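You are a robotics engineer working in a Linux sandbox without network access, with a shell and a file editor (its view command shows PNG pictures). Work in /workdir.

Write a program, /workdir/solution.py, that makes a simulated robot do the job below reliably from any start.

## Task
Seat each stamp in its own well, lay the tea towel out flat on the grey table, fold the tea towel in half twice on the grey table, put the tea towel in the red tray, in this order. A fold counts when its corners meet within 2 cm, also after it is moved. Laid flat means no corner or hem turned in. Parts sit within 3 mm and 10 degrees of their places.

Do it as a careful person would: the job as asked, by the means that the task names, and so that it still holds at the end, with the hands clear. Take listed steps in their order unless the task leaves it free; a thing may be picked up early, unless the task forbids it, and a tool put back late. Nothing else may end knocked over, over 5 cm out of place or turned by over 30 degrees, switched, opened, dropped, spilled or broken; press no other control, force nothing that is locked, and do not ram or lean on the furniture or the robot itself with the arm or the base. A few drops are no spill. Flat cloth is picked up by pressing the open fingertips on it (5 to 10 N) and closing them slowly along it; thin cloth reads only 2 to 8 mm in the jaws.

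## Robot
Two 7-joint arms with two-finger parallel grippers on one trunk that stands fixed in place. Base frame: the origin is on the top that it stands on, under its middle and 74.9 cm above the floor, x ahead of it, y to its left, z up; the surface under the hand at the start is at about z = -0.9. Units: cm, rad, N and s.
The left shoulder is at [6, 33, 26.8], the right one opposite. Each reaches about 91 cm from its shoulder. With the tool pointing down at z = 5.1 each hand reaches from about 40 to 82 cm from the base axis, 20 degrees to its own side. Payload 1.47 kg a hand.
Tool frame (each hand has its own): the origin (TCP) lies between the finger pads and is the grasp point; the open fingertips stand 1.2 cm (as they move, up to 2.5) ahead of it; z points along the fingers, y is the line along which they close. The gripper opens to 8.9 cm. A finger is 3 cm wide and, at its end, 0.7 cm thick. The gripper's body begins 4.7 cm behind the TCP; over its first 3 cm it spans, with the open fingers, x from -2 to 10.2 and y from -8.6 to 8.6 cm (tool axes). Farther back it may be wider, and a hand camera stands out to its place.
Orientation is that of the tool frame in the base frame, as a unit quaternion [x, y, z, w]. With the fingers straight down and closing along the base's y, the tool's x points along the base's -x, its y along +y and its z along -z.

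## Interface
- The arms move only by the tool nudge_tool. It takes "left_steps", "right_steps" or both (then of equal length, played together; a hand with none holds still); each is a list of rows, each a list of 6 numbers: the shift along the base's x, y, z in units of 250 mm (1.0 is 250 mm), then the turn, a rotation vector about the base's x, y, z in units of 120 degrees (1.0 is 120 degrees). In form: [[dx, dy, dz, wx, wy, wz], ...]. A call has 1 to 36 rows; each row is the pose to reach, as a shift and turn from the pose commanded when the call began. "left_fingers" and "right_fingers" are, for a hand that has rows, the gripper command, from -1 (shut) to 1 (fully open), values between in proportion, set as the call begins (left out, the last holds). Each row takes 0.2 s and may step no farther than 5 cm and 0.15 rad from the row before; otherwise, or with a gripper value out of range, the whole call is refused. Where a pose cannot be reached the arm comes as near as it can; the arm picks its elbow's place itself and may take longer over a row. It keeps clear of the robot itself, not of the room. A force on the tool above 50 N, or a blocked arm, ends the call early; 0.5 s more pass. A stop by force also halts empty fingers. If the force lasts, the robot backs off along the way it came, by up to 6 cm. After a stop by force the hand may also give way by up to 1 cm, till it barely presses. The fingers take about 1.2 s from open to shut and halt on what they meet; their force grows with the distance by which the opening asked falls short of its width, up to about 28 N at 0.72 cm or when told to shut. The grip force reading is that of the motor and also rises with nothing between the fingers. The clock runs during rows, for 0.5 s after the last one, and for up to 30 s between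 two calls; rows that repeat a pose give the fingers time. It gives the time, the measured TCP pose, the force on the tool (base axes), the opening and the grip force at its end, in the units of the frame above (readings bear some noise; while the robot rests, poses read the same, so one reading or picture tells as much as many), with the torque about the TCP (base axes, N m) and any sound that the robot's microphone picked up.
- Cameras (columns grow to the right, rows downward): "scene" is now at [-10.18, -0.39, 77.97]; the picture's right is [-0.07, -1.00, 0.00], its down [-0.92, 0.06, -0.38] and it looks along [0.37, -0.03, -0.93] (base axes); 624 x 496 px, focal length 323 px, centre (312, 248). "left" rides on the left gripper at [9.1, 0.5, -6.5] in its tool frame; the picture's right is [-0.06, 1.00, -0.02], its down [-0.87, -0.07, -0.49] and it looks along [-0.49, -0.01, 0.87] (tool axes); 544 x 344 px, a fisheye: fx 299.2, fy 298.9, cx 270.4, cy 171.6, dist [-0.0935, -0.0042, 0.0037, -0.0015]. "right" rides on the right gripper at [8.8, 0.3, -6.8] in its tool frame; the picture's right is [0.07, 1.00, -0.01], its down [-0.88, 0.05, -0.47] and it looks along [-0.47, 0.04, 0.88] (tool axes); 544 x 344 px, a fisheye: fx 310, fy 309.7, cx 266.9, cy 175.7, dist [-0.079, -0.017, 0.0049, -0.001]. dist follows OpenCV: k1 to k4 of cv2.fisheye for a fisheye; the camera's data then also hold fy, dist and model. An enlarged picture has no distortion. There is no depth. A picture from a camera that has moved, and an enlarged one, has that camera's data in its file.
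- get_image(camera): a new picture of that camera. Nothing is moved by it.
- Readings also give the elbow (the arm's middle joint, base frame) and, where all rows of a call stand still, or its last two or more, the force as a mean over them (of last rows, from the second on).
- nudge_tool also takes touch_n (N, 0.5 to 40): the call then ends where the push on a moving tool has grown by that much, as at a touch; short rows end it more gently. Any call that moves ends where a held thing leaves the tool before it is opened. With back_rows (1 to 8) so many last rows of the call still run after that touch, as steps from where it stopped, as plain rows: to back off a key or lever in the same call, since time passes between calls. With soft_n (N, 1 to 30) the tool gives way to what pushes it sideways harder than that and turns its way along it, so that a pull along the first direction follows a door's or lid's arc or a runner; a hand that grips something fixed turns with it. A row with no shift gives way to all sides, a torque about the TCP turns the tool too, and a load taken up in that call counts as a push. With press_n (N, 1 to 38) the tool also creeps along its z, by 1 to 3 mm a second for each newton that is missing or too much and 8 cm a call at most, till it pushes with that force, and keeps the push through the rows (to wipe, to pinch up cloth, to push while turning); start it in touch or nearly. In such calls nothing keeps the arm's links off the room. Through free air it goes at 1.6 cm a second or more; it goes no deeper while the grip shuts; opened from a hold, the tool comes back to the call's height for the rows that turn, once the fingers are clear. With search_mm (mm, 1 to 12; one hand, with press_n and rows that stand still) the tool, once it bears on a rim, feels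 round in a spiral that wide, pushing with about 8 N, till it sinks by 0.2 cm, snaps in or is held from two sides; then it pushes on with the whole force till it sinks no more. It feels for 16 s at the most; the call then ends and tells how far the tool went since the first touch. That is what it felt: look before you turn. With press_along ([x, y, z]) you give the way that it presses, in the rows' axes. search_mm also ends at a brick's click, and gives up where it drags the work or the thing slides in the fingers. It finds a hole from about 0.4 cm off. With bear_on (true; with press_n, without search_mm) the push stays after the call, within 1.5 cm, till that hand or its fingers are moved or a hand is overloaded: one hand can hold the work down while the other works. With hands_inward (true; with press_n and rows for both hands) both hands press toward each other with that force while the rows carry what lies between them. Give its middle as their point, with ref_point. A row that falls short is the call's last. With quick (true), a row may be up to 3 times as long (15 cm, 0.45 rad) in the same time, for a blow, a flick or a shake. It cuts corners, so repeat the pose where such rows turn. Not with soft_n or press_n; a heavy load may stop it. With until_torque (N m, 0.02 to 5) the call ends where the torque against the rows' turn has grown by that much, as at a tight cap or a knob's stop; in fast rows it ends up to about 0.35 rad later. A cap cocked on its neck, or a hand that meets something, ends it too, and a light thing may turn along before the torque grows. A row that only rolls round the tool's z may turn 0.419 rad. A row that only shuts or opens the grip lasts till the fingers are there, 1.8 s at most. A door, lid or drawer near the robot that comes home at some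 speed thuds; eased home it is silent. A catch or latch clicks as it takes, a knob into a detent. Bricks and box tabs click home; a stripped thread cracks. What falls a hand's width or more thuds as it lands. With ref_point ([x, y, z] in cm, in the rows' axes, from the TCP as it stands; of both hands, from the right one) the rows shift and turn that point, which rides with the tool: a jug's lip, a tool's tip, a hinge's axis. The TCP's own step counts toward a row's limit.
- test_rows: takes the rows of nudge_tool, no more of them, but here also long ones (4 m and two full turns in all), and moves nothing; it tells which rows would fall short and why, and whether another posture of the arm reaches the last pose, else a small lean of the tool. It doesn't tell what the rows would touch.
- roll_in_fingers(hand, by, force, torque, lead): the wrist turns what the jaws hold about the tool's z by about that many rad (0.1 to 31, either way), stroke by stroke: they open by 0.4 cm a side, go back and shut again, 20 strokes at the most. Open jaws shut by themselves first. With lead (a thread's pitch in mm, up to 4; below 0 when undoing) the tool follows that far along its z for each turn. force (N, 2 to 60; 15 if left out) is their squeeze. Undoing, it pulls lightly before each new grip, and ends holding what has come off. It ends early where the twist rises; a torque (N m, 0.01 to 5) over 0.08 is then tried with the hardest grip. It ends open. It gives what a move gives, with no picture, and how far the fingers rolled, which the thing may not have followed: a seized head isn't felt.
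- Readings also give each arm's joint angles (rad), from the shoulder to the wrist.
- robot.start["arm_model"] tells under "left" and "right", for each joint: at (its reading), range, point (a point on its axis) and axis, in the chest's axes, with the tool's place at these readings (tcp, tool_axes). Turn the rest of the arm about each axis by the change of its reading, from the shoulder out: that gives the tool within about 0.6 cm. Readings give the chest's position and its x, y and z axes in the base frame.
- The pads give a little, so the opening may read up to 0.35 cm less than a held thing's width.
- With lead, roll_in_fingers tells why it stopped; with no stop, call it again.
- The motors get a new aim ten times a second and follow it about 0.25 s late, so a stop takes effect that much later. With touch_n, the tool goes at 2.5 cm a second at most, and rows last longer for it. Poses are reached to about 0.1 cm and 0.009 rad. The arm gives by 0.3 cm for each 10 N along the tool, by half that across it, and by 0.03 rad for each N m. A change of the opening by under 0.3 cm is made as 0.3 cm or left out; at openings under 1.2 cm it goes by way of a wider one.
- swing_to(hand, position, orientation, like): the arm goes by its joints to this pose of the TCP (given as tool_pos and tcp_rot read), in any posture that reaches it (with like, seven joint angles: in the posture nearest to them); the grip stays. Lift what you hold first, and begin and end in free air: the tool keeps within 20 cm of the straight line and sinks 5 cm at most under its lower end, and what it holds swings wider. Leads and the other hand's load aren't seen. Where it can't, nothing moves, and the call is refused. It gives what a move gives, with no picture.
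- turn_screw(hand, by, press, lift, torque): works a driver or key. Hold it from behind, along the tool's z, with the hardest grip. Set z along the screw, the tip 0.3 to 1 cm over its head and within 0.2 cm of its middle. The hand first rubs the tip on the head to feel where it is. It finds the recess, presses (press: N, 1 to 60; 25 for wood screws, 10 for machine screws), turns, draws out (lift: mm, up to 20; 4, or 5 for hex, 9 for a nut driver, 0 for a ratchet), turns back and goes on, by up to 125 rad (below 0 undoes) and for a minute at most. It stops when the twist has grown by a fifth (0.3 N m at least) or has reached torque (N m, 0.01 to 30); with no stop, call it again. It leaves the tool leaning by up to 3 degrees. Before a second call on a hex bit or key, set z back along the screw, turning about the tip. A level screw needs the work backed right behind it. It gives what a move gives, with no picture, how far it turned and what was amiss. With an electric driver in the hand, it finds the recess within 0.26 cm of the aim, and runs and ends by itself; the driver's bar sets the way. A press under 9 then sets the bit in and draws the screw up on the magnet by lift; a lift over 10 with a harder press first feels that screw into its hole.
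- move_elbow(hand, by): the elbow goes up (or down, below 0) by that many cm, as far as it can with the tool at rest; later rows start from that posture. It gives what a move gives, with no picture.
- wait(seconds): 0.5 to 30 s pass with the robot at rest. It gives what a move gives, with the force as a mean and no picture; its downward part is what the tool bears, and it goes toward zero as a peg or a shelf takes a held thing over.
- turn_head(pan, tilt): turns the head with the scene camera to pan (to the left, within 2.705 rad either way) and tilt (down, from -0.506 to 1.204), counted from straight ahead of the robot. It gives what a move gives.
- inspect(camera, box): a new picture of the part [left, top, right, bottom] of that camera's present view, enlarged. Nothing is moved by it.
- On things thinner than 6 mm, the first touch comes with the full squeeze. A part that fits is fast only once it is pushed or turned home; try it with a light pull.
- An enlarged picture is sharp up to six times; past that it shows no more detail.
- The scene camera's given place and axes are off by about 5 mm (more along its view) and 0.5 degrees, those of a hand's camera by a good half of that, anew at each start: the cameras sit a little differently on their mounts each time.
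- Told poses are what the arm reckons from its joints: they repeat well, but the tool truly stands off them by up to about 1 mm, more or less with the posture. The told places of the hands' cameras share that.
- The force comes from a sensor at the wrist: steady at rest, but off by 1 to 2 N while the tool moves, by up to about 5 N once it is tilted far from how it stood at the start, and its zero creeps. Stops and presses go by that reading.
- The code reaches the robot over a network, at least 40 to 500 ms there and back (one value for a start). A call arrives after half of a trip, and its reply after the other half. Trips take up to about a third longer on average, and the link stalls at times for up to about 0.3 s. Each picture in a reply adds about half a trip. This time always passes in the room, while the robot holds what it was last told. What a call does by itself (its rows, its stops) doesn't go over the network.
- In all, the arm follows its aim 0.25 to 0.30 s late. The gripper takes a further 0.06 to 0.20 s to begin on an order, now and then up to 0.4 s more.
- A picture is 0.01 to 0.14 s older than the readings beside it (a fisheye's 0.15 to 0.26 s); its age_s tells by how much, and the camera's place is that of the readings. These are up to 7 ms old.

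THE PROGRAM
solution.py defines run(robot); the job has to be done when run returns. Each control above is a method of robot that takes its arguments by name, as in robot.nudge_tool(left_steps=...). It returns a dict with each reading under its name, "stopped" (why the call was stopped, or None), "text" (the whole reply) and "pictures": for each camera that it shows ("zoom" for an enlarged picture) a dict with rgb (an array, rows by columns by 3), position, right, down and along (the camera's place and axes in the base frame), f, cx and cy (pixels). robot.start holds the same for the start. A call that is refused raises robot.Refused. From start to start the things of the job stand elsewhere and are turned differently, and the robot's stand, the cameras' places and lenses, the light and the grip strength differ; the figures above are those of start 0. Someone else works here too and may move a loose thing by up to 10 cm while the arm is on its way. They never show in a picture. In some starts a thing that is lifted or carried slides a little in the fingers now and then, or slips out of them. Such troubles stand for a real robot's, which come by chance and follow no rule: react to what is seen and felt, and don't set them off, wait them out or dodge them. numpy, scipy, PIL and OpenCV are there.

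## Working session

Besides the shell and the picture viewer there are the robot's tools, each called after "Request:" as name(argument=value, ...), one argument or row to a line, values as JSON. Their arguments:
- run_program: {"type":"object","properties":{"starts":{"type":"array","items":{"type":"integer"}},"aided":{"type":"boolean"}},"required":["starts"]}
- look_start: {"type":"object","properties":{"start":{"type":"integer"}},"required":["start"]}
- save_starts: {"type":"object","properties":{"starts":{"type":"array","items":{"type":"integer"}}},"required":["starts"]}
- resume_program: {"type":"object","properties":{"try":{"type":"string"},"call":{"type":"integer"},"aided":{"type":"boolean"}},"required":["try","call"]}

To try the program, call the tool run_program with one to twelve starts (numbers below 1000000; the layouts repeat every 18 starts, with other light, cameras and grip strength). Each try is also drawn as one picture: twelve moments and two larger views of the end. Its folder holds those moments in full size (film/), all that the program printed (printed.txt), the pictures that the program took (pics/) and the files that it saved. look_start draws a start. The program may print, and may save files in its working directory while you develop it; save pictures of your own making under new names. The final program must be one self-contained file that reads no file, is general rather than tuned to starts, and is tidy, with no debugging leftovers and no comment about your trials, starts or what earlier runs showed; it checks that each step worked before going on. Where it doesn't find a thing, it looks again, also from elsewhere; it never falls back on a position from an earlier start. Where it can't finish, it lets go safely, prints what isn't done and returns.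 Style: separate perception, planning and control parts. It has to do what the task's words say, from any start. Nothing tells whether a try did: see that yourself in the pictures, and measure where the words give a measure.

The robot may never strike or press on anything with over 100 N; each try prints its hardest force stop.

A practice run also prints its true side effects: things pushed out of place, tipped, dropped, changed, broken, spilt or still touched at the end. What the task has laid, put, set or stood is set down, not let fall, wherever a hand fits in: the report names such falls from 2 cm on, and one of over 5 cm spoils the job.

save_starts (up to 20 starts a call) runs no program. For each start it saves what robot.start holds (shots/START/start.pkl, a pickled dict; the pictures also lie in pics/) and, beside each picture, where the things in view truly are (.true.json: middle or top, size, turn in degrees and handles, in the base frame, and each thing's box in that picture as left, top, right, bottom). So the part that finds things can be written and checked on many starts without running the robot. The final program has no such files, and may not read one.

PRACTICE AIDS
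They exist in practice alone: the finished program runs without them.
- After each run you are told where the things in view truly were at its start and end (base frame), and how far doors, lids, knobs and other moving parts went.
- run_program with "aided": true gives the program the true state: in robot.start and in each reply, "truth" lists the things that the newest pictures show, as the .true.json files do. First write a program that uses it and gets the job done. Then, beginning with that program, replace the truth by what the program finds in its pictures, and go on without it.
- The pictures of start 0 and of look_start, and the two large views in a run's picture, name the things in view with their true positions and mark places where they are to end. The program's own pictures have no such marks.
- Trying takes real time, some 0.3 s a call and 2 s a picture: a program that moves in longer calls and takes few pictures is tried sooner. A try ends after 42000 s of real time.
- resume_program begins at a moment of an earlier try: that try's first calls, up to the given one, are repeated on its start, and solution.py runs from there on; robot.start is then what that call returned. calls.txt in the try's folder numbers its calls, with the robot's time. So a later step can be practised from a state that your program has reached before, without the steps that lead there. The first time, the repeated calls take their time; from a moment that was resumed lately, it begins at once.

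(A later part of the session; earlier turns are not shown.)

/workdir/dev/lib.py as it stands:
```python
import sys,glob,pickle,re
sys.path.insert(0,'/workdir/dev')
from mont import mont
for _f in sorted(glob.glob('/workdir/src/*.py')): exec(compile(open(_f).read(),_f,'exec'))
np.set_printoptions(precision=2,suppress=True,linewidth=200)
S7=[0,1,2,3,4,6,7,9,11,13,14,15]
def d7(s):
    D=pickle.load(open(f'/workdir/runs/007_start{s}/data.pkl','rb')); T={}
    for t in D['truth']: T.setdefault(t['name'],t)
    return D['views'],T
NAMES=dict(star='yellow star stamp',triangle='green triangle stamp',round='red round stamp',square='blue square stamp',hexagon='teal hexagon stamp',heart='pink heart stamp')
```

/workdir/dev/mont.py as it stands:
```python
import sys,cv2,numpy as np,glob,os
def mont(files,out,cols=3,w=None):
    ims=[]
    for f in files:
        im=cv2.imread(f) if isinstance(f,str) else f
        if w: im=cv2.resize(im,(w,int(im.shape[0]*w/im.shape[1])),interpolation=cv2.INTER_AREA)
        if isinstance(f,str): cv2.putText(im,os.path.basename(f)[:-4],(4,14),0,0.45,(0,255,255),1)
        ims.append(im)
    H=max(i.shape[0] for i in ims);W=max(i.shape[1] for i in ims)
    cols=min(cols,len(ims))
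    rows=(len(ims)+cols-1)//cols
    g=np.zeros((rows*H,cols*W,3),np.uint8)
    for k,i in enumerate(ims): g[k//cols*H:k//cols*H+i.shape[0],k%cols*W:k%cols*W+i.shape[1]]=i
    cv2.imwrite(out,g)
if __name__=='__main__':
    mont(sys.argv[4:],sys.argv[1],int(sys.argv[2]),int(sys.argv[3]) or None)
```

```bash
cd /workdir && cat src/b_see.py src/f_plan.py
```

```text
# ======================================================================================
# Perception: cameras
# ======================================================================================

class View:
    """A picture with its camera, a pinhole or a fisheye."""

    def __init__(self, picture):
        self.rgb = np.asarray(picture["rgb"])
        self.position = np.array(picture["position"], float)
        self.axes = np.array([picture["right"], picture["down"], picture["along"]], float)
        self.focal = np.array([picture["f"], picture.get("fy", picture["f"])], float)
        self.centre = np.array([picture["cx"], picture["cy"]], float)
        self.dist = picture["dist"] if picture.get("model") == "fisheye" else None

    def corrected(self, error):
        """The same picture from a camera shifted and turned by error, in its own axes."""
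        view = copy(self)
        view.position = self.position + error[:3] @ self.axes
        view.axes = Rotation.from_rotvec(error[3:]).as_matrix() @ self.axes
        return view

    def project(self, points):
        q = (np.asarray(points, float) - self.position) @ self.axes.T
        if self.dist is None:
            return q[..., :2] / np.maximum(q[..., 2:], 1e-3) * self.focal + self.centre
        angle = np.arctan2(norm(q[..., :2]), q[..., 2])
        bent = angle * (1 + sum(k * np.minimum(angle, 1.2) ** (2 * i + 2) for i, k in enumerate(self.dist)))
        return unit(q[..., :2]) * bent[..., None] * self.focal + self.centre

    def shows(self, points, margin=2):
        pixels = self.project(points)
        return ((pixels > margin) & (pixels < np.array(self.rgb.shape[1::-1]) - 1 - margin)).all(-1)

    def slide(self, points, z):
        """Where the lines of sight through the points meet the height z."""
        sight = np.asarray(points, float) - self.position
        return self.position + sight * (z - self.position[2]) / sight[..., 2:]


class Cameras:
    """Takes enlarged pictures of places given in the base frame."""

    def __init__(self, arms):
        self.arms = arms
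        self.whole = {}
        self.errors = {}      # how each camera is off on its mount, once that is measured
        self.greys = {}       # the table's colour as each camera sees it
        for name in ("scene",) + HANDS:
            view = self.whole[name] = View(arms.call("get_image", camera=name)["pictures"][name])
            if name in HANDS:
                view.position = (view.position - arms.position(name)) @ arms.axes(name)
                view.axes = view.axes @ arms.axes(name)

    def look(self, name, centre, reach):
        """A picture of all within reach (one figure, or one each for x and y) of centre."""
        self.arms.call("wait", seconds=0.5)       # pictures lag, so the arm must have settled
        points = centre + at(direction(np.linspace(0, 2 * np.pi, 17)) * reach, 0.0)
        if name in HANDS:
            points = (points - self.arms.position(name)) @ self.arms.axes(name)
        whole = self.whole[name]
        pixels, size = whole.project(points), np.array(whole.rgb.shape[1::-1])
        low = np.clip(pixels.min(0), 0, size - 40)
        high = np.clip(pixels.max(0), low + 40, size)
        box = [int(v) for v in (*low, *high)]
        view = View(self.arms.call("inspect", camera=name, box=box)["pictures"]["zoom"])
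        return view.corrected(self.errors.get(name, np.zeros(6)))

    def plan(self, name, centre, reach, cell):
        """The same as a plan. Wide views renew the table's colour, close ones rely on it."""
        plan = Plan(self.look(name, centre, reach), centre, reach, cell, self.greys.get(name), cell > 0.06)
        self.greys.setdefault(name, plan.grey)
        return plan


class Plan:
    """A picture laid onto a level plane: rows run along x, columns along y.

    yellow and red are colour ratios counted from the table's grey, so that shade and the
    camera's cast drop out.
    """

    def __init__(self, view, centre, reach, cell, grey=None, renew=True):
        self.view, self.cell, self.z = view, cell, centre[2]
        self.low, high = centre[:2] - reach, centre[:2] + reach
        ticks = [np.arange(self.low[i], high[i], cell) for i in (0, 1)]
        self.xy = np.stack(np.meshgrid(*ticks, indexing="ij"), -1)
        points = at(self.xy, self.z)
        pixels = view.project(points).astype(np.float32)
        smooth = cv2.GaussianBlur(view.rgb.astype(np.float32), (0, 0), 0.6)
        self.rgb = cv2.remap(smooth, pixels[..., 0], pixels[..., 1], cv2.INTER_LINEAR)
        self.light = self.rgb.max(-1)
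        self.shown = view.shows(points)
        self.seen = self.shown & (self.light > 45)
        yellow, red = chroma(self.rgb)
        self.grey = self._commonest_grey(yellow, red, grey) if renew or grey is None else grey
        self.yellow, self.red = yellow - self.grey[0], red - self.grey[1]

    def _commonest_grey(self, yellow, red, expected):
        pale = self.seen & (np.abs(yellow) < 0.4) & (np.abs(red) < 0.25) & (self.light < 250)
        if expected is not None:
            pale &= np.abs(yellow - expected[0]) < 0.022
        if pale.sum() < 200:
            return expected or (0.0, 0.0)
        counts, edges = np.histogram(yellow[pale], 160, (-0.4, 0.4))
        peak = edges[ndi.gaussian_filter1d(counts.astype(float), 1).argmax()] + 0.0025
        near = pale & (np.abs(yellow - peak) < 0.015)
        return np.median(yellow[near]), np.median(red[near])

    def sample(self, image, points):
        index = (np.asarray(points)[..., :2] - self.low) / self.cell
        values = ndi.map_coordinates(image.astype(np.float32), index.reshape(-1, 2).T, order=1)
        return values.reshape(index.shape[:-1])

    def grown(self, mask, by):
        """The mask widened by that many cm, or narrowed if below 0."""
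        if by < 0:
            return ~self.grown(~mask, -by)
        away = cv2.distanceTransform((~mask).astype(np.uint8), cv2.DIST_L2, 5)
        return away <= max(1.0, by / self.cell)

    def opened(self, mask, by):
        return self.grown(self.grown(mask, -by), by)

    def closed(self, mask, by):
        return self.grown(self.grown(mask, by), -by)

    def area(self, mask):
        return mask.sum() * self.cell ** 2

    def outline(self, mask, spacing=0.1):
        """The anticlockwise outline of the mask's largest part."""
        contours = cv2.findContours(mask.astype(np.uint8), cv2.RETR_EXTERNAL, cv2.CHAIN_APPROX_NONE)[0]
        line = max(contours, key=cv2.contourArea)[:, 0, ::-1] * self.cell + self.low
        line = ndi.gaussian_filter1d(line, 1.0, axis=0, mode="wrap")
        return resampled(line if cross(line, np.roll(line, -1, 0)).sum() > 0 else line[::-1], spacing)

    def parts(self, mask, least, most=np.inf):
        """The mask's connected parts whose area lies between these bounds."""
        labels = ndi.label(mask)[0]
        areas = np.bincount(labels.ravel()) * self.cell ** 2
        return [labels == i for i in range(1, len(areas)) if least < areas[i] < most]

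    def blurred(self, image, by):
        return cv2.GaussianBlur(image.astype(np.float32), (0, 0), by / self.cell)


def chroma(rgb):
    log = np.log(rgb + 4.0)
    return (log[..., 0] + log[..., 1]) / 2 - log[..., 2], log[..., 0] - log[..., 1]


def resampled(loop, spacing):
    loop = np.vstack([loop, loop[:1]])
    along = np.r_[0, np.cumsum(norm(np.diff(loop, axis=0)))]
    ticks = np.arange(0, along[-1], spacing)
    return np.c_[np.interp(ticks, along, loop[:, 0]), np.interp(ticks, along, loop[:, 1])]


def largest(mask, weight=None):
    labels, count = ndi.label(mask)
    if count == 0:
        return mask
    return labels == 1 + np.argmax(ndi.sum(mask if weight is None else weight, labels, range(1, count + 1)))


def hull(mask):
    if not mask.any():
        return mask
    corners = cv2.convexHull(np.argwhere(mask)[:, ::-1].astype(np.int32))
    return cv2.fillConvexPoly(np.zeros(mask.shape, np.uint8), corners, 1) > 0


class Box(namedtuple("Box", "centre size yaw")):
    """A level rectangle; size[0] is its extent along yaw."""

    @classmethod
    def around(cls, points):
        """The least one around the points, with its yaw within 45 degrees of x."""
        centre, size, degrees = cv2.minAreaRect(np.asarray(points, np.float32))
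        swapped = round(degrees / 90) % 2
        return cls(np.array(centre), np.array(size[::-1] if swapped else size),
                   np.radians(degrees - 90 * round(degrees / 90)))

    def point(self, ahead, left):
        """The point at those fractions (-1 to 1) of the half extents."""
        return self.centre + turned(self.size / 2 * (ahead, left), self.yaw)

    def lengthwise(self, about):
        """The same rectangle, with its yaw along its long side and as near as can be to about."""
        yaw = self.yaw + (np.pi / 2 if self.size[1] > self.size[0] else 0.0)
        return Box(self.centre, np.sort(self.size)[::-1], about + wrap(yaw - about, np.pi))

    def corners(self):
        return np.array([self.point(*f) for f in ((1, 1), (-1, 1), (-1, -1), (1, -1))])

    def depth(self, points):
        """How far the points lie inside."""
        return (self.size / 2 - np.abs(turned(np.asarray(points)[..., :2] - self.centre, -self.yaw))).min(-1)

    def edge(self, ahead):
        """The far (1) or near (-1) edge, with the inside as its positive side."""
        return Line(self.point(ahead, 0), -ahead * direction(self.yaw))


# ======================================================================================
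# Perception: table and tray
# ======================================================================================

TABLE_DEPTH = 79.0
TRAY_HEIGHT = 2.9


def bare_table(plan):
    grey = plan.seen & (np.abs(plan.yellow) < 0.03) & (np.abs(plan.red) < 0.04)
    return largest(plan.opened(plan.closed(grey, plan.cell), 0.6))


def find_table(plan):
    """The table's top, from its far edge and its ends."""
    bare = bare_table(plan)
    rim = plan.xy[bare & (np.cumsum(bare[::-1], 0)[::-1] == 1)]
    yaws = np.arange(-0.3, 0.3, 0.002)
    depths = direction(yaws) @ rim.T
    middles = np.median(depths, 1)
    best = np.exp(-((depths - middles[:, None]) / 0.4) ** 2).sum(1).argmax()
    right, left = np.percentile(turned(plan.xy[bare], -yaws[best])[:, 1], (0.1, 99.9))
    centre = turned((middles[best] - TABLE_DEPTH / 2, (left + right) / 2), yaws[best])
    return Box(centre, np.array([TABLE_DEPTH, left - right]), yaws[best])


def tray_mask(plan):
    broad = plan.opened(plan.red > 0.45, 3.0)
    return plan.grown(broad, 1.6) & (plan.red > 0.3)


def find_tray(plan):
    """The tray's outline, or None: where both its floor and its rim can be."""
    red = largest(tray_mask(plan))
    red &= plan.sample(red, plan.view.slide(at(plan.xy, plan.z + TRAY_HEIGHT), plan.z)) > 0.5
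    if plan.area(red) < 300:
        return None
    box = Box.around(plan.xy[red])
    return box if 19.5 < box.size.min() < 28 and 25 < box.size.max() < 34 else None


# ======================================================================================
# Planning
# ======================================================================================

CAMERA = np.array([9.0, 0.0, -6.7])       # about where a hand's camera sits in its tool frame
GRASP_HEIGHT = TIP + 0.55                 # of the TCP over a stamp's face


def viewpoint(hand, target, distance, slant, yaw=0.0, lean=(0.0, 0.0)):
    """The pose from which the hand's camera sees the target, slant rad off the fingers' direction."""
    sight = CAMERA + distance * np.array([-np.sin(slant), 0.0, np.cos(slant)])
    position = target - tool_axes(yaw, lean) @ sight
    for _ in range(6):
        position = (position + target - tool_axes(yaw, lean + reach_lean(hand, position)) @ sight) / 2
    return Pose(position, yaw, lean)


def free_spot(plan, free, near, enough=6.0):
    """A point with free table all around it, close to near."""
    room = ndi.distance_transform_edt(np.pad(free, 1))[1:-1, 1:-1] * plan.cell
    room = np.minimum(room, enough) - 0.1 * norm(plan.xy - near)
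    return plan.xy[np.unravel_index(room.argmax(), room.shape)]


class Hold(namedtuple("Hold", "hand offset axes")):
    """The tool's position and axes as seen from the face of the stamp that it holds."""

    def pose(self, face, rise=0.0):
        """The tool's pose that has the stamp at face, or so much above it."""
        return exact_pose(self.hand, face.centre + face.axes @ (self.offset + rise * UP), face.axes @ self.axes)

    def face(self, position, axes, scale):
        """Where the stamp is while the tool stands so."""
        own = axes @ self.axes.T
        return Face(position - own @ self.offset, *yaw_and_lean(own * (1, -1, -1)), scale, 0.0)


def plan_hold(hand, shape, stamp, goal):
    """A hold that turns the wrist least and leaves the arm room at both ends, and which like yaw counts."""
    turn = wrap(goal.yaw - stamp.yaw, shape.period)
    yaw = turn - np.clip(turn, -1.9, 1.9)
    needs = []
    for face, own in ((goal, yaw), (stamp, yaw - turn)):
        wanted = reach_lean(hand, at(face.centre[:2] - 24 * face.lean, 9.0))
        needs.append(np.clip(wanted @ direction(own), -0.25, 0.25))
    lean = direction(yaw) * max(needs, key=abs)
    hold = Hold(hand, GRASP_HEIGHT * UP, goal.axes.T @ tool_axes(yaw, goal.lean + lean))
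    return hold, stamp._replace(yaw=goal.yaw - turn)


def low_detour(start, goal, knobs):
    """The turning point of a short way that takes a stamp past all knobs, or None."""
    ticks = np.arange(-12, 12.1, 1.0)
    turns = (start + goal) / 2 + np.stack(np.meshgrid(ticks, ticks), -1).reshape(-1, 2)
    turns = turns[turns[:, 0] >= min(start[0], goal[0])]
    shares = np.linspace(0, 1, 30)[:, None, None]
    ways = np.concatenate([start + (turns - start) * shares, goal + (turns - goal) * shares])
    room = np.min([np.full(len(turns), 4.4)] + [norm(ways - knob).min(0) for knob in knobs], 0)
    best = np.argmax(room - 0.02 * (norm(turns - start) + norm(turns - goal)))
    return turns[best] if room[best] > 3.6 else None


def knobs_around(shape, stamps):
    return [face.centre[:2] for other, face in stamps.items() if other is not shape]


def awkwardness(shape, stamps, wells, holder):
    """Ranks the stamps: first those that can be carried low, and near wells before the far ones hide them."""
    if shape not in wells:
        return 2, norm(stamps[shape].centre - holder.centre)
    hemmed_in = low_detour(stamps[shape].centre[:2], wells[shape].centre[:2], knobs_around(shape, stamps)) is None
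    ahead, aside = (wells[shape].centre - holder.centre) @ holder.axes[:, :2]
    return int(hemmed_in), ahead + 0.3 * abs(aside)
```

```bash
cd /workdir && cat src/h_job.py; cat dev/b.sh dev/dbg.py dev/e13.py dev/e14.py
```

```text
# ======================================================================================
# The job: getting to know the workplace
# ======================================================================================

TOUCH_GIVE = 0.12     # how far the arm gives at a light touch


class Bench:
    """The robot at its table, and what it has found out about both."""

    def __init__(self, robot):
        self.arms = Arms(robot)
        self.cameras = Cameras(self.arms)
        self.table = None     # its outline
        self.board = None     # the outline of the board under the stamp holder
        self.z = 0.0          # the table's height

    def over(self, p, height):
        return at(p, self.z + height)

    def park(self, hands=HANDS):
        self.arms.move({hand: Pose(self.over((46, 30 * SIDE[hand]), 24), 0.6 * SIDE[hand]) for hand in hands})

    def overview(self, camera="scene"):
        return self.cameras.plan(camera, self.over((38, 0), 0), np.array([34, 70]), 0.25)

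    def get_to_know(self):
        self.park()
        plan = self.overview()
        bare = bare_table(plan)
        if plan.area(bare) < 1000:
            raise Setback("the table is not in sight")
        self.table = find_table(plan)
        self.arms.wall = self.table.edge(-1)
        holder = find_holder(plan, (self.table.depth(plan.xy) > 9) & (plan.xy[..., 1] < 10))
        if holder:
            self.board = board_under(holder)
            bare &= self.board.depth(plan.xy) < 0
        spot = free_spot(plan, bare & (plan.xy[..., 0] > 18), (28, -14))
        for hand in HANDS:
            own = self.overview(hand)
            where = plan.grown(bare, -3) & own.seen & (own.light > 0.7 * np.median(own.light[bare & own.seen]))
            self.cameras.greys[hand] = tuple(np.median(chroma(own.rgb[where]), 1))
        self._feel_table("right", spot)

    def _feel_table(self, hand, spot):
        arms = self.arms
        arms.move({hand: [Pose(self.over(spot, height), azimuth(hand, spot)) for height in (14, TIP + 1.5)]}, opening=0)
        if not arms.shift([hand], -4 * UP, step=0.2, touch_n=3):
            raise Setback("the table was not felt")
        self.z = (arms.position(hand) + TIP * arms.axes(hand)[:, 2])[2] + TOUCH_GIVE
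        arms.go(hand, self.over(spot, 14), opening=FULL_OPENING)


# ======================================================================================
# The job: the stamps
# ======================================================================================

class Stamps:
    """Seats each stamp in its well, with the right hand."""

    HAND = "right"

    def __init__(self, bench):
        self.bench, self.arms, self.cameras = bench, bench.arms, bench.cameras
        self.holder = None    # its top face
        self.seated = {}      # the faces of the stamps that were seen to sit in their wells

    def run(self):
        self._measure_holder()
        tries = dict.fromkeys(SHAPES, 0)
        while True:
            stamps, spare = self._survey()
            wells = self._inspect_holder(stamps)
            stamps.update(self.seated)
            waiting = [shape for shape in stamps if shape not in self.seated and tries[shape] < 6]
            if not waiting:
                break
            shape = min(waiting, key=lambda one: (tries[one], *awkwardness(one, stamps, wells, self.holder)))
            aside = wells.get(shape, stamps[shape])._replace(centre=at(spare, self.holder.centre[2]), lean=np.zeros(2))
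            with suppress(Setback):
                hold = self._pick(shape, stamps[shape], wells.get(shape, aside))
                if shape not in wells or not self._seat(hold, wells[shape], knobs_around(shape, stamps), tries[shape]):
                    self._carry(hold, aside, knobs_around(shape, stamps))
            tries[shape] += 1
            self._let_go()
        if len(self.seated) < len(SHAPES):
            raise Setback("not seated: " + ", ".join(shape.name for shape in SHAPES if shape not in self.seated))

    def _view(self, target, distance, slant, reach, cell, yaw=0.0, lean=(0.0, 0.0), opening=FULL_OPENING):
        self.arms.move({self.HAND: viewpoint(self.HAND, target, distance, slant, yaw, lean)}, opening=opening)
        return self.cameras.plan(self.HAND, target, reach, cell)

    def _wide_views(self):
        """Plans of the board and then of the table around it, with the cells that lie on the table."""
        targets = [(38, -35), (30, -35), (48, -15), (48, -52), (28, -12), (25, -52), (42, 8)]
        for target in ([self.bench.board.point(0.2, 0)] if self.bench.board else []) + targets:
            plan = self._view(self.bench.over(target, 2), 36, 0.36, np.array([19, 23]), 0.1)
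            yield plan, self.bench.table.depth(plan.xy) > -1

    def _measure_holder(self):
        """See the wells from all sides; that tells where they are and how the camera sits."""
        for plan, on_table in self._wide_views():
            box = find_holder(plan, on_table)
            if not box:
                continue
            sightings = []
            for distance, yaw, lean in ((25, -1.7, (0, 0)), (22, 0, (0, 0.45)), (19, 0, (0, 0)), (32, 0, (-0.4, 0)),
                                        (22, 0, (0, -0.45)), (25, 1.7, (0, 0))):
                close = self._view(self.bench.over(box.centre, 2), distance, 0.35, 10.5, 0.04, yaw, lean)
                sightings.append((close.view, find_wells(close)))
            if sum(len(wells) > 1 for _, wells in sightings) < 4:
                continue
            error, places, misfit = calibrate(sightings)
            if misfit < 2:
                self.cameras.errors[self.HAND] = error
                self.holder = holder_face(places, sightings, error)
                self.bench.board = board_under(box)
                return
        raise Setback("the stamp holder was not found")

    def _survey(self):
        """Where the holder and the stamps are now, and a spare place to put one down."""
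        stamps, spare = {}, None
        for plan, on_table in self._wide_views():
            if spare is None:
                box = find_holder(plan, on_table)
                if box:
                    self.holder = self.holder._replace(centre=at(box.centre, self.holder.centre[2]), yaw=box.yaw)
                    self.bench.board = board_under(box)
                grey = on_table & plan.seen & (np.abs(plan.yellow + 0.04) < 0.08) & (np.abs(plan.red) < 0.08)
                spare = free_spot(plan, plan.closed(grey, 0.3), self.bench.board.point(0.3, 0), 4.5)
            stamps = {**find_stamps(plan, on_table, self.holder.scale), **stamps}
            if all(shape in stamps or shape in self.seated for shape in SHAPES):
                break
        return stamps, spare

    def _inspect_holder(self, stamps):
        """Look at the holder until each well is seen empty or with its stamp seated. Gives the empty ones."""
        holder, wells, sightings = self.holder, {}, {shape: [] for shape in SHAPES}
        height = (BASE_HEIGHT - WELL_DEPTH) * holder.scale
        for yaw, lean in ((0, (0, 0)), (0, (0, 0.45)), (0, (0, -0.45)), (1.5, (0, 0))):
            plan = self._view(holder.centre, 22 + 2 * yaw, 0.3, 11, 0.04, yaw, lean)
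            wells = {**find_wells(plan, holder), **wells}
            self.seated = {shape: face for shape, face in self.seated.items() if shape not in wells}
            for shape in stamps.keys() - wells.keys() - self.seated.keys():
                place = at(stamps[shape].centre, holder.centre[2] + height)
                sightings[shape] += filter(None, [sight_stamp(Plan(plan.view, place, 3.5, 0.03, plan.grey, False), shape)])
                face = locate_stamp(shape, sightings[shape], holder.scale)
                if face and sits_in_well(face, holder):
                    self.seated[shape] = face
            if len(wells) + len(self.seated) == len(SHAPES):
                break
        return wells

    def _pick(self, shape, stamp, goal):
        """Look at the stamp from above and from the side, and take it by its knob."""
        arms, hand, scale = self.arms, self.HAND, self.holder.scale
        hold, stamp = plan_hold(hand, shape, stamp._replace(lean=np.zeros(2)), goal)
        above = sight_stamp(self._view(stamp.centre, 16, 0.2, 3.5, 0.02, hold.pose(stamp).yaw, opening=3.4), shape)
        if above is None:
            raise Setback("the stamp has gone")
        seen = fit_face(shape, [above], match_face(shape, above, scale, PLAY, 0.5), PLAY, height=0.5, lean=0.1)
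        hold, seen = plan_hold(hand, shape, seen._replace(lean=np.zeros(2)), goal)
        arms.move({hand: hold.pose(seen, 3.6)})
        stamp = locate_stamp(shape, [above, sight_stamp(self.cameras.plan(hand, seen.centre, 3.2, 0.02), shape)], scale)
        if stamp is None:
            raise Setback("the stamp has moved")
        hold, stamp = plan_hold(hand, shape, stamp, goal)
        arms.move({hand: hold.pose(stamp, 2.9)}, step=2, opening=2.9)
        if arms.move({hand: hold.pose(stamp)}, step=0.5, touch_n=5):
            if (self._held_face(hold).centre - stamp.centre) @ stamp.up > 0.8:
                raise Setback("the fingers met something")
        arms.stay([hand], 0)
        self._check_hold()
        return hold

    def _check_hold(self):
        if not 0.9 < self.arms.opening(self.HAND) < 2.2:
            raise Setback("the stamp is not in the fingers")

    def _held_face(self, hold):
        return hold.face(self.arms.position(self.HAND), self.arms.axes(self.HAND), self.holder.scale)

    def _carry(self, hold, goal, knobs):
        """Take the stamp to just over the goal, as low as the other stamps allow."""
        start, rise = self._held_face(hold), BASE_HEIGHT * goal.scale + 1.3
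        turn = low_detour(start.centre[:2], goal.centre[:2], knobs)
        z = max(goal.centre[2] + rise + (KNOB_HEIGHT * goal.scale if turn is None else 0), start.centre[2] + 1.2)
        way = [start._replace(centre=at(start.centre, z), lean=goal.lean), goal._replace(centre=at(goal.centre, z))]
        if turn is not None:
            way.insert(1, goal._replace(centre=at(turn, z)))
        self.arms.move({self.HAND: [hold.pose(start, 1.0)] + [hold.pose(face) for face in way] + [hold.pose(goal, rise)]},
                       step=1.8)
        self._check_hold()

    def _seat(self, hold, well, knobs, earlier_tries):
        """Lower the stamp into its well, feeling for it if it lands on the rim. Tells whether it went in."""
        def depth():
            return BASE_HEIGHT * well.scale - (self._held_face(hold).centre - well.centre) @ well.up

        self._carry(hold, well, knobs)
        self.arms.move({self.HAND: hold.pose(well, -0.3)}, step=0.25, touch_n=3)
        touched = depth()
        if touched < 0.52 + 0.1 * earlier_tries:
            self.arms.stay([self.HAND], rows=2, press_n=6, search_mm=4, press_along=[0, 0, -1])
        return depth() > min(0.52, touched + 0.35)

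    def _let_go(self):
        """Set down what is still held, open and rise."""
        arms, hand = self.arms, self.HAND
        if hand in arms.gripping and arms.opening(hand) > 0.5 and arms.force(hand)[2] < 1.5:
            with suppress(Setback):
                arms.shift([hand], -7 * UP, step=0.3, touch_n=3)
        arms.stay([hand], 2.8)
        arms.shift([hand], 4 * UP, step=2)


cd /workdir; cat src/*.py dev/dbg.py "$@" > solution.py && python3 -c "
import ast;ast.parse(open('solution.py').read())"; date

# ---- dev wrappers
import builtins, pickle, traceback, time as _time
_log = open("log.txt", "a")
np.set_printoptions(precision=2, suppress=True, linewidth=200)
_S = dict(n=0, truth={}, t=0, views=[], tag="")
def log(*a): builtins.print(f"[{_S['n']} t={_S['t']:.0f}]", *a, file=_log, flush=True)
def _keep(r):
    for t in r.get("truth") or []: _S["truth"][(t["name"], "top" in t)] = t
def thing(name, top=None):
    T = _S["truth"]
    return T.get((name, bool(top))) or T.get((name, not top))
_call0 = Arms.call
def _call(self, name, **k):
    if _S["n"] == 0: _keep(self.robot.start)
    before = {a: b for a, b in self.readings.items() if a.startswith(("left", "right"))}
    r = _call0(self, name, **k)
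    if "left_tool_pos" in r:
        with open("moves.pkl", "ab") as f: pickle.dump(dict(n=_S["n"] + 1, name=name, args=k, before=before, after={a: b for a, b in r.items() if a.startswith(("left", "right", "t", "stopped")) and a != "truth"}), f)
    _S["n"] += 1; _keep(r); _S["t"] = r.get("t", _S["t"])
    if r.get("stopped") and "touch_n" not in k: log("  STOP", r["stopped"])
    if name == "inspect":
        p = dict(r["pictures"]["zoom"]); p["rgb"] = cv2.imencode(".png", np.asarray(p["rgb"]))[1]
        st = [f.name for f in traceback.extract_stack()[-7:-2]]
        p.update(n=_S["n"], cam=k["camera"], truth={a[0]: b for a, b in _S["truth"].items()}, stack=st, tag=_S["tag"],
                 readings={a: b for a, b in self.readings.items() if a.startswith(("left", "right"))})
        with open("views.pkl", "ab") as f: pickle.dump(p, f)
    return r
Arms.call = _call
_move0 = Arms.move
def _move(self, routes, *a, **k):
    s = _move0(self, routes, *a, **k)
    if not s and "press_n" not in k:
        for h, r in routes.items():
            g = r if isinstance(r, Pose) else r[-1]
            if norm(self.position(h) - g.position) > 0.6 or (g.yaw is not None and abs(wrap(self.yaw(h) - g.yaw)) > 0.1):
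                log("  SHORT", h, np.array(g.position), g.yaw, "at", self.position(h), round(self.yaw(h), 2), traceback.extract_stack()[-2].name, traceback.extract_stack()[-3].name)
    return s
Arms.move = _move
def towel_log(tag):
    t = thing("tea towel")
    if t: log(tag, "TRUE", t["own_corners"], t["lies_open"], t["top_z"])
_init0 = Arms.__init__
def _init(self, robot):
    if "arm_model" not in robot.start:
        r = dict(robot.wait(seconds=0.5)); r["arm_model"] = {'left': {'at': [0.65747, 0.05568, 0.19268, 1.67936, -0.0096, 1.40621, -2.29179], 'range': [[-3.05433, 3.05433], [-2.02458, 2.05949], [-3.05433, 3.05433], [-0.05236, 3.15905], [-3.05433, 3.05433], [-1.65806, 3.10669], [-3.05433, 3.05433]], 'point': [[6.0, 33.0, 0.0], [6.0, 33.0, 0.0], [7.29, 32.0, 29.26], [10.75, 28.06, 28.97], [33.91, 1.74, 31.05], [33.91, 1.74, 31.05], [38.91, -3.99, 21.36]], 'axis': [[0.0, 0.0, -1.0], [0.6111, 0.7916, 0.0], [-0.0441, 0.0341, -0.9984], [0.7511, 0.6601, -0.0107], [-0.65, 0.7423, 0.1626], [0.7522, 0.6589, -0.0012], [0.0001, 0.0017, 1.0]], 'slides': [False, False, False, False, False, False, False], 'tcp': [38.91, -4.01, 6.38], 'tool_axes': [[-1.0, 0.0016, 0.0001], [0.0016, 1.0, -0.0017], [-0.0001, -0.0017, -1.0]]}, 'right': {'at': [-1.01508, -0.46391, 0.53756, 2.215, 0.23824, 1.33954, 2.56092], 'range': [[-3.05433, 3.05433], [-2.02458, 2.05949], [-3.05433, 3.05433], [-0.05236, 3.15905], [-3.05433, 3.05433], [-1.65806, 3.10669], [-3.05433, 3.05433]], 'point': [[6.0, -33.0, 0.0], [6.0, -33.0, 0.0], [-0.92, -21.86, 26.21], [3.49, -23.87, 28.22], [33.81, -41.58, 27.69], [33.81, -41.58, 27.69], [40.16, -45.75, 17.99]], 'axis': [[0.0, 0.0, 1.0], [0.8495, 0.5276, 0.0], [-0.2361, 0.3802, 0.8943], [0.4881, 0.8422, -0.2291], [0.8137, -0.5341, -0.2296], [0.5488, 0.8359, 0.0005],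 [-0.0001, 0.0007, -1.0]], 'slides': [False, False, False, False, False, False, False], 'tcp': [40.16, -45.74, 3.01], 'tool_axes': [[-1.0, 0.0002, 0.0001], [0.0002, 1.0, 0.0007], [-0.0001, 0.0007, -1.0]]}}
        robot.start.update(r)
    _init0(self, robot)
Arms.__init__ = _init

NAMES=dict(star='yellow star stamp',triangle='green triangle stamp',round='red round stamp',square='blue square stamp',hexagon='teal hexagon stamp',heart='pink heart stamp')
def _sb(self, *a):
    Exception.__init__(self, *a); log("SETBACK", *a, [f.name for f in traceback.extract_stack()[-4:-1]])
Setback.__init__ = _sb
def wrap_log(cls, name, after=None):
    f = getattr(cls, name)
    def g(self, *a, **k):
        _S["tag"] = name; r = f(self, *a, **k)
        if after: after(self, r, *a)
        return r
    setattr(cls, name, g)
def corners_log(tag):
    t = thing("tea towel")
    if t:
        C = np.array(t["own_corners"]); log("  TRUE", tag, C.tolist(), t["lies_open"], t["top_z"], "d01 d32 d03 d12 d02 d13", [round(float(norm(C[i] - C[j])), 1) for i, j in ((0, 1), (3, 2), (0, 3), (1, 2), (0, 2), (1, 3))])
def _l(s, r, *a): log("LOOK", round(cv2.contourArea(r[0].astype(np.float32))), [(c.tip.round(1).tolist(), round(float(c.score), 2), c.hand[0]) for c in r[1] if c.score > 0.5]); corners_log("")
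wrap_log(Towel, "look", _l)
def _m(s, r, *a): log("SHEET", r.corners.astype(float).round(1).tolist(), "sides", r.sides, "skew", round(r.skew, 2), "gaps", r.gaps, "dent", round(r.dent, 2)); corners_log("")
wrap_log(Towel, "measure", _m)
wrap_log(Towel, "pinch", lambda s, r, hands: log("PINCH", r, [(h[0], s.arms.position(h).round(1).tolist(), s.arms.opening(h), s.arms.squeeze(h)) for h in hands]))
wrap_log(Spreading, "_stretch", lambda s, r, *a: log("SPAN", round(r, 1)))
wrap_log(Tray, "find", lambda s, r: log("TRAY", r.centre, r.size, round(np.degrees(r.yaw), 1)))
_STARTS = {(38.89, -4.04, 33.16): 0, (46.27, 1.46, 24.27): 1, (46.23, 0.24, 25.64): 2, (46.14, -4.04, 22.34): 3, (46.28, -1.77, 24.23): 4, (46.06, -4.23, 21.85): 5, (46.25, 0.55, 34.22): 6, (46.07, -4.55, 25.5): 7, (38.66, -6.2, 27.95): 8, (46.21, 2.55, 33.81): 9, (45.72, -7.22, 23.64): 10, (46.23, 2.26, 30.42): 11, (45.96, -5.36, 25.27): 12, (45.55, -8.31, 30.41): 13, (46.2, -2.3, 31.13): 14, (45.63, -7.84, 28.79): 15, (46.27, -0.93, 26.27): 16, (46.16, -3.18, 29.13): 17}
def start_no(robot): return min(_STARTS.items(), key=lambda kv: norm(np.array(kv[0]) - robot.start["left_tool_pos"]))[1]
def TC(b):
    b.arms.call("get_image", camera="scene"); return np.array(thing("tea towel")["own_corners"])
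def closeup(sp, hand, p, out, tag):
    sp.arms.go(hand, sp.over(p - 3 * out, 11), wrap(heading(out), np.pi), opening=4.5); _S["tag"] = tag
    sp.cameras.look(hand, sp.over(p, 0), 7)
def run(robot):
    k = start_no(robot); Spreading.DIRECT = k % 2 == 1; Spreading.MOST = (47, 54)[k // 2 % 2]
    b = Bench(robot); b.get_to_know(); sp = Spreading(b); tray = Tray(b); a = b.arms; log("start", k, "lane", sp.lane, sp.edge, Spreading.DIRECT, Spreading.MOST)
    tray.make_room(sp.lane + 23)
    sp._take_short_hem(); sp._lay_down()
    sheet = sp.measure((sp.edge - TOWEL_LENGTH / 2 - 2.5, sp.lane))
    if np.abs(sheet.size / (TOWEL_LENGTH, TOWEL_WIDTH) - 1).max() > 0.2: return
    for ahead in (0.86, 0.3, -0.3, -0.86): sp._pull(sheet.point(ahead, 0.88), sheet.point(ahead, -0.88), 1.3)
    sp.through(sp._abreast(36, 16, 36, 0.0)); sheet = sp.measure(sheet.point(0, 0))
    for i in np.flatnonzero(sheet.gaps > 1.0):
        hand = HANDS[i // 2]; out = unit(unit(sheet.corners[i] - sheet.corners[i - 1]) + unit(sheet.corners[i] - sheet.corners[(i + 1) % 4])); g = sheet.gaps[i]
        b.park([OTHER[hand]]); d = 3 * g + 1.5; p = sheet.corners[i] - (g + 1) * out; log("RUB", i, g)
        sp._rub(hand, p, -d * out); _S["tag"] = "rubbed"; sp.cameras.look(hand, sp.over(p - d * out, 0), 8); corners_log("in")
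        sp._rub(hand, p + (g + 0.2 - d) * out, d * out); _S["tag"] = "rubbed"; sp.cameras.look(hand, sp.over(p, 0), 8); corners_log("out")
        b.park([hand]); sheet = sp.measure(sheet.point(0, 0))
    if abs(sheet.skew) > 0.9:
        ahead = -0.88 * np.sign(sheet.skew); sp._pull(sheet.point(ahead, 0.86), sheet.point(-ahead, -0.86), 0.7 + 0.3 * abs(sheet.skew))
        sp.through(sp._abreast(36, 16, 36, 0.0)); sheet = sp.measure(sheet.point(0, 0))
    f = Folding(b); half = f.first_fold(sheet); log("FOLD1")
    p = half.point(0, -0.8); h = "right"
    tests = [(4.5, 10, 1), (4.5, 25, 1), (4.5, 4, 1), (4.5, 10, 9)]
    for w, press, n in (tests[k % 4:] + tests[:k % 4])[:3]:
        a.move({h: [Pose(b.over(p, z), -np.pi / 2) for z in (7, 3.2)]}, opening=w); a.stay([h], rows=3, press_n=press); C0 = TC(b); z0 = a.position(h)[2] - b.z
        for o in np.linspace(w, 1.25, n + 1)[1:]: a.stay([h], o, press_n=press)
        C1 = TC(b); _S["tag"] = f"two {press} {n}"; sp.cameras.look(h, b.over(p, 0), 5)
        a.stay([h], w + 0.5, press_n=press); C2 = TC(b)
        log("TWO", w, press, n, "z", round(z0, 2), "x", C0[:, 0], "gather", (C1 - C0)[:, 0], "left", (C2 - C0)[:, 0])
```

```bash
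cd /workdir && cat dev/vw.py dev/ov.py && ls runs | tail -15 && cat runs/023_start1/log.txt | cut -c1-260
```

```text
"""vw.py RUN starts(comma|all) regex(on 'n cam tag stack') cols width [pick e.g. -1 or 0:3]"""
import sys,glob,re,pickle,cv2,numpy as np
sys.path.insert(0,'dev')
from mont import mont
def load(d):
    out=[]
    try:
        with open(d+'/views.pkl','rb') as f:
            while True:
                try: out.append(pickle.load(f))
                except EOFError: break
    except FileNotFoundError: pass
    return out
def dec(p):
    p=dict(p);p['rgb']=cv2.imdecode(p['rgb'],1);return p
def dirs(run,starts='all'):
    ds=sorted(glob.glob(f'runs/{int(run):03d}_*'),key=lambda d:int(re.findall(r'start(\d+)',d)[0]))
    return ds if starts=='all' else [d for s in starts.split(',') for d in ds if re.findall(r'start(\d+)',d)[0]==s]
def key(p): return f"{p['n']} {p['cam']} {p['tag']} {' '.join(p['stack'])}"
if __name__=='__main__':
    ims=[]
    for d in dirs(sys.argv[1],sys.argv[2]):
        V=[p for p in load(d) if re.search(sys.argv[3],key(p))]
        if len(sys.argv)>6:
            s=sys.argv[6]; V=V[slice(*[int(x) if x else None for x in s.split(':')])] if ':' in s else V[int(s):][:1]
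        for p in V:
            im=dec(p)['rgb'][...,::-1];w=int(sys.argv[5]);im=cv2.resize(im,(w,im.shape[0]*w//im.shape[1]),interpolation=cv2.INTER_AREA)
            cv2.putText(im,f"s{d.split('start')[1]} {p['n']} {p['cam'][0]} {p['tag']}",(3,12),0,0.42,(255,0,255),1);ims.append(im)
    print(len(ims));mont(ims,'out/m.png',int(sys.argv[4]))
"""ov.py RUN starts regex cols width [pick]: like vw.py, with the true corners drawn"""
import sys; sys.path.insert(0,'dev')
from lib import *
import vw
ims=[]
for d in vw.dirs(sys.argv[1],sys.argv[2]):
    V=[p for p in vw.load(d) if re.search(sys.argv[3],vw.key(p))]
    if len(sys.argv)>6:
        s=sys.argv[6]; V=V[slice(*[int(x) if x else None for x in s.split(':')])] if ':' in s else [V[int(i)] for i in s.split(',') if -len(V)<=int(i)<len(V)]
    for p in V:
        v=View(vw.dec(p)); im=v.rgb[...,::-1]; w=int(sys.argv[5]); k=w/im.shape[1]
        im=cv2.resize(im,(w,int(im.shape[0]*k)),interpolation=cv2.INTER_AREA)
        t=p['truth'].get('tea towel')
        if t:
            for i,q in enumerate(v.project(np.array(t['own_corners']))*k):
                if np.abs(q).max()<3000:
                    q=tuple(int(a) for a in q); cv2.circle(im,q,2,(0,0,0),-1); cv2.putText(im,str(i),(q[0]+3,q[1]-3),0,0.45,(0,0,0),1)
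        cv2.putText(im,f"s{d.split('start')[1]} {p['n']} {p['cam'][0]} {p['tag']}",(3,12),0,0.42,(255,0,255),1);ims.append(im)
print(len(ims));mont(ims,'out/m.png',int(sys.argv[4]))
022_start4
022_start6
022_start8
023_start0
023_start1
023_start10
023_start11
023_start2
023_start3
023_start4
023_start5
023_start6
023_start7
023_start8
023_start9
[14 t=21] start 1 lane 2.950963651437121 59.242985962988385 True 47
[20 t=28] TRAY [38.3  32.57] [27.3  24.45] 0.0
[32 t=45] TRAY [38.33 38.68] [27.47 24.52] -0.4
[34 t=46] LOOK 325 [([23.2, 2.7], 0.93, 'r')]
[34 t=46]   TRUE  [[22.9, 2.3, -0.5], [39.0, 1.6, -0.5], [46.1, 12.9, -0.5], [31.4, 5.8, 3.9]] 0.23 7.8 d01 d32 d03 d12 d02 d13 [16.1, 16.9, 10.2, 13.3, 25.5, 9.7]
[45 t=65] PINCH True [('r', [26.2, 1.8, 3.3], 0.41, 27.1)]
[56 t=82] PINCH True [('l', [44.5, 11.0, 3.4], 0.35, 26.6)]
[61 t=97] SPAN 44.9
[74 t=120] LOOK 302 [([50.9, -14.3], 0.92, 'l'), ([58.5, -20.9], 0.55, 'r'), ([58.2, 16.0], 0.83, 'l'), ([43.6, 4.9], 0.91, 'r')]
[74 t=120]   TRUE  [[53.4, -18.2, 7.5], [43.0, 4.6, -0.1], [51.7, 11.7, 0.8], [49.9, -14.3, -0.4]] 0.34 10.8 d01 d32 d03 d12 d02 d13 [26.2, 26.1, 9.5, 11.3, 30.7, 20.1]
[76 t=122] LOOK 302 [([50.8, -14.3], 0.92, 'l'), ([58.5, -21.0], 0.54, 'r'), ([58.2, 16.0], 0.83, 'l'), ([43.7, 4.9], 0.93, 'r')]
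[76 t=122]   TRUE  [[53.4, -18.2, 7.5], [43.0, 4.6, -0.1], [51.7, 11.7, 0.8], [49.9, -14.3, -0.4]] 0.34 10.8 d01 d32 d03 d12 d02 d13 [26.2, 26.1, 9.5, 11.3, 30.7, 20.1]
[87 t=139] PINCH True [('l', [56.8, 13.5, 3.1], 0.29, 26.9)]
[90 t=150] SPAN 42.5
[104 t=175] LOOK 220 [([49.4, -11.1], 0.9, 'l'), ([58.5, -19.6], 0.8, 'r')]
[104 t=175]   TRUE  [[53.6, -17.0, 7.6], [48.7, 12.9, -0.5], [45.7, 13.6, 0.9], [48.6, -11.4, -0.4]] 0.25 10.8 d01 d32 d03 d12 d02 d13 [31.4, 25.2, 11.0, 3.4, 32.3, 24.3]
[104 t=175] SETBACK no short hem was found ['<module>', 'run', '_take_short_hem']
```

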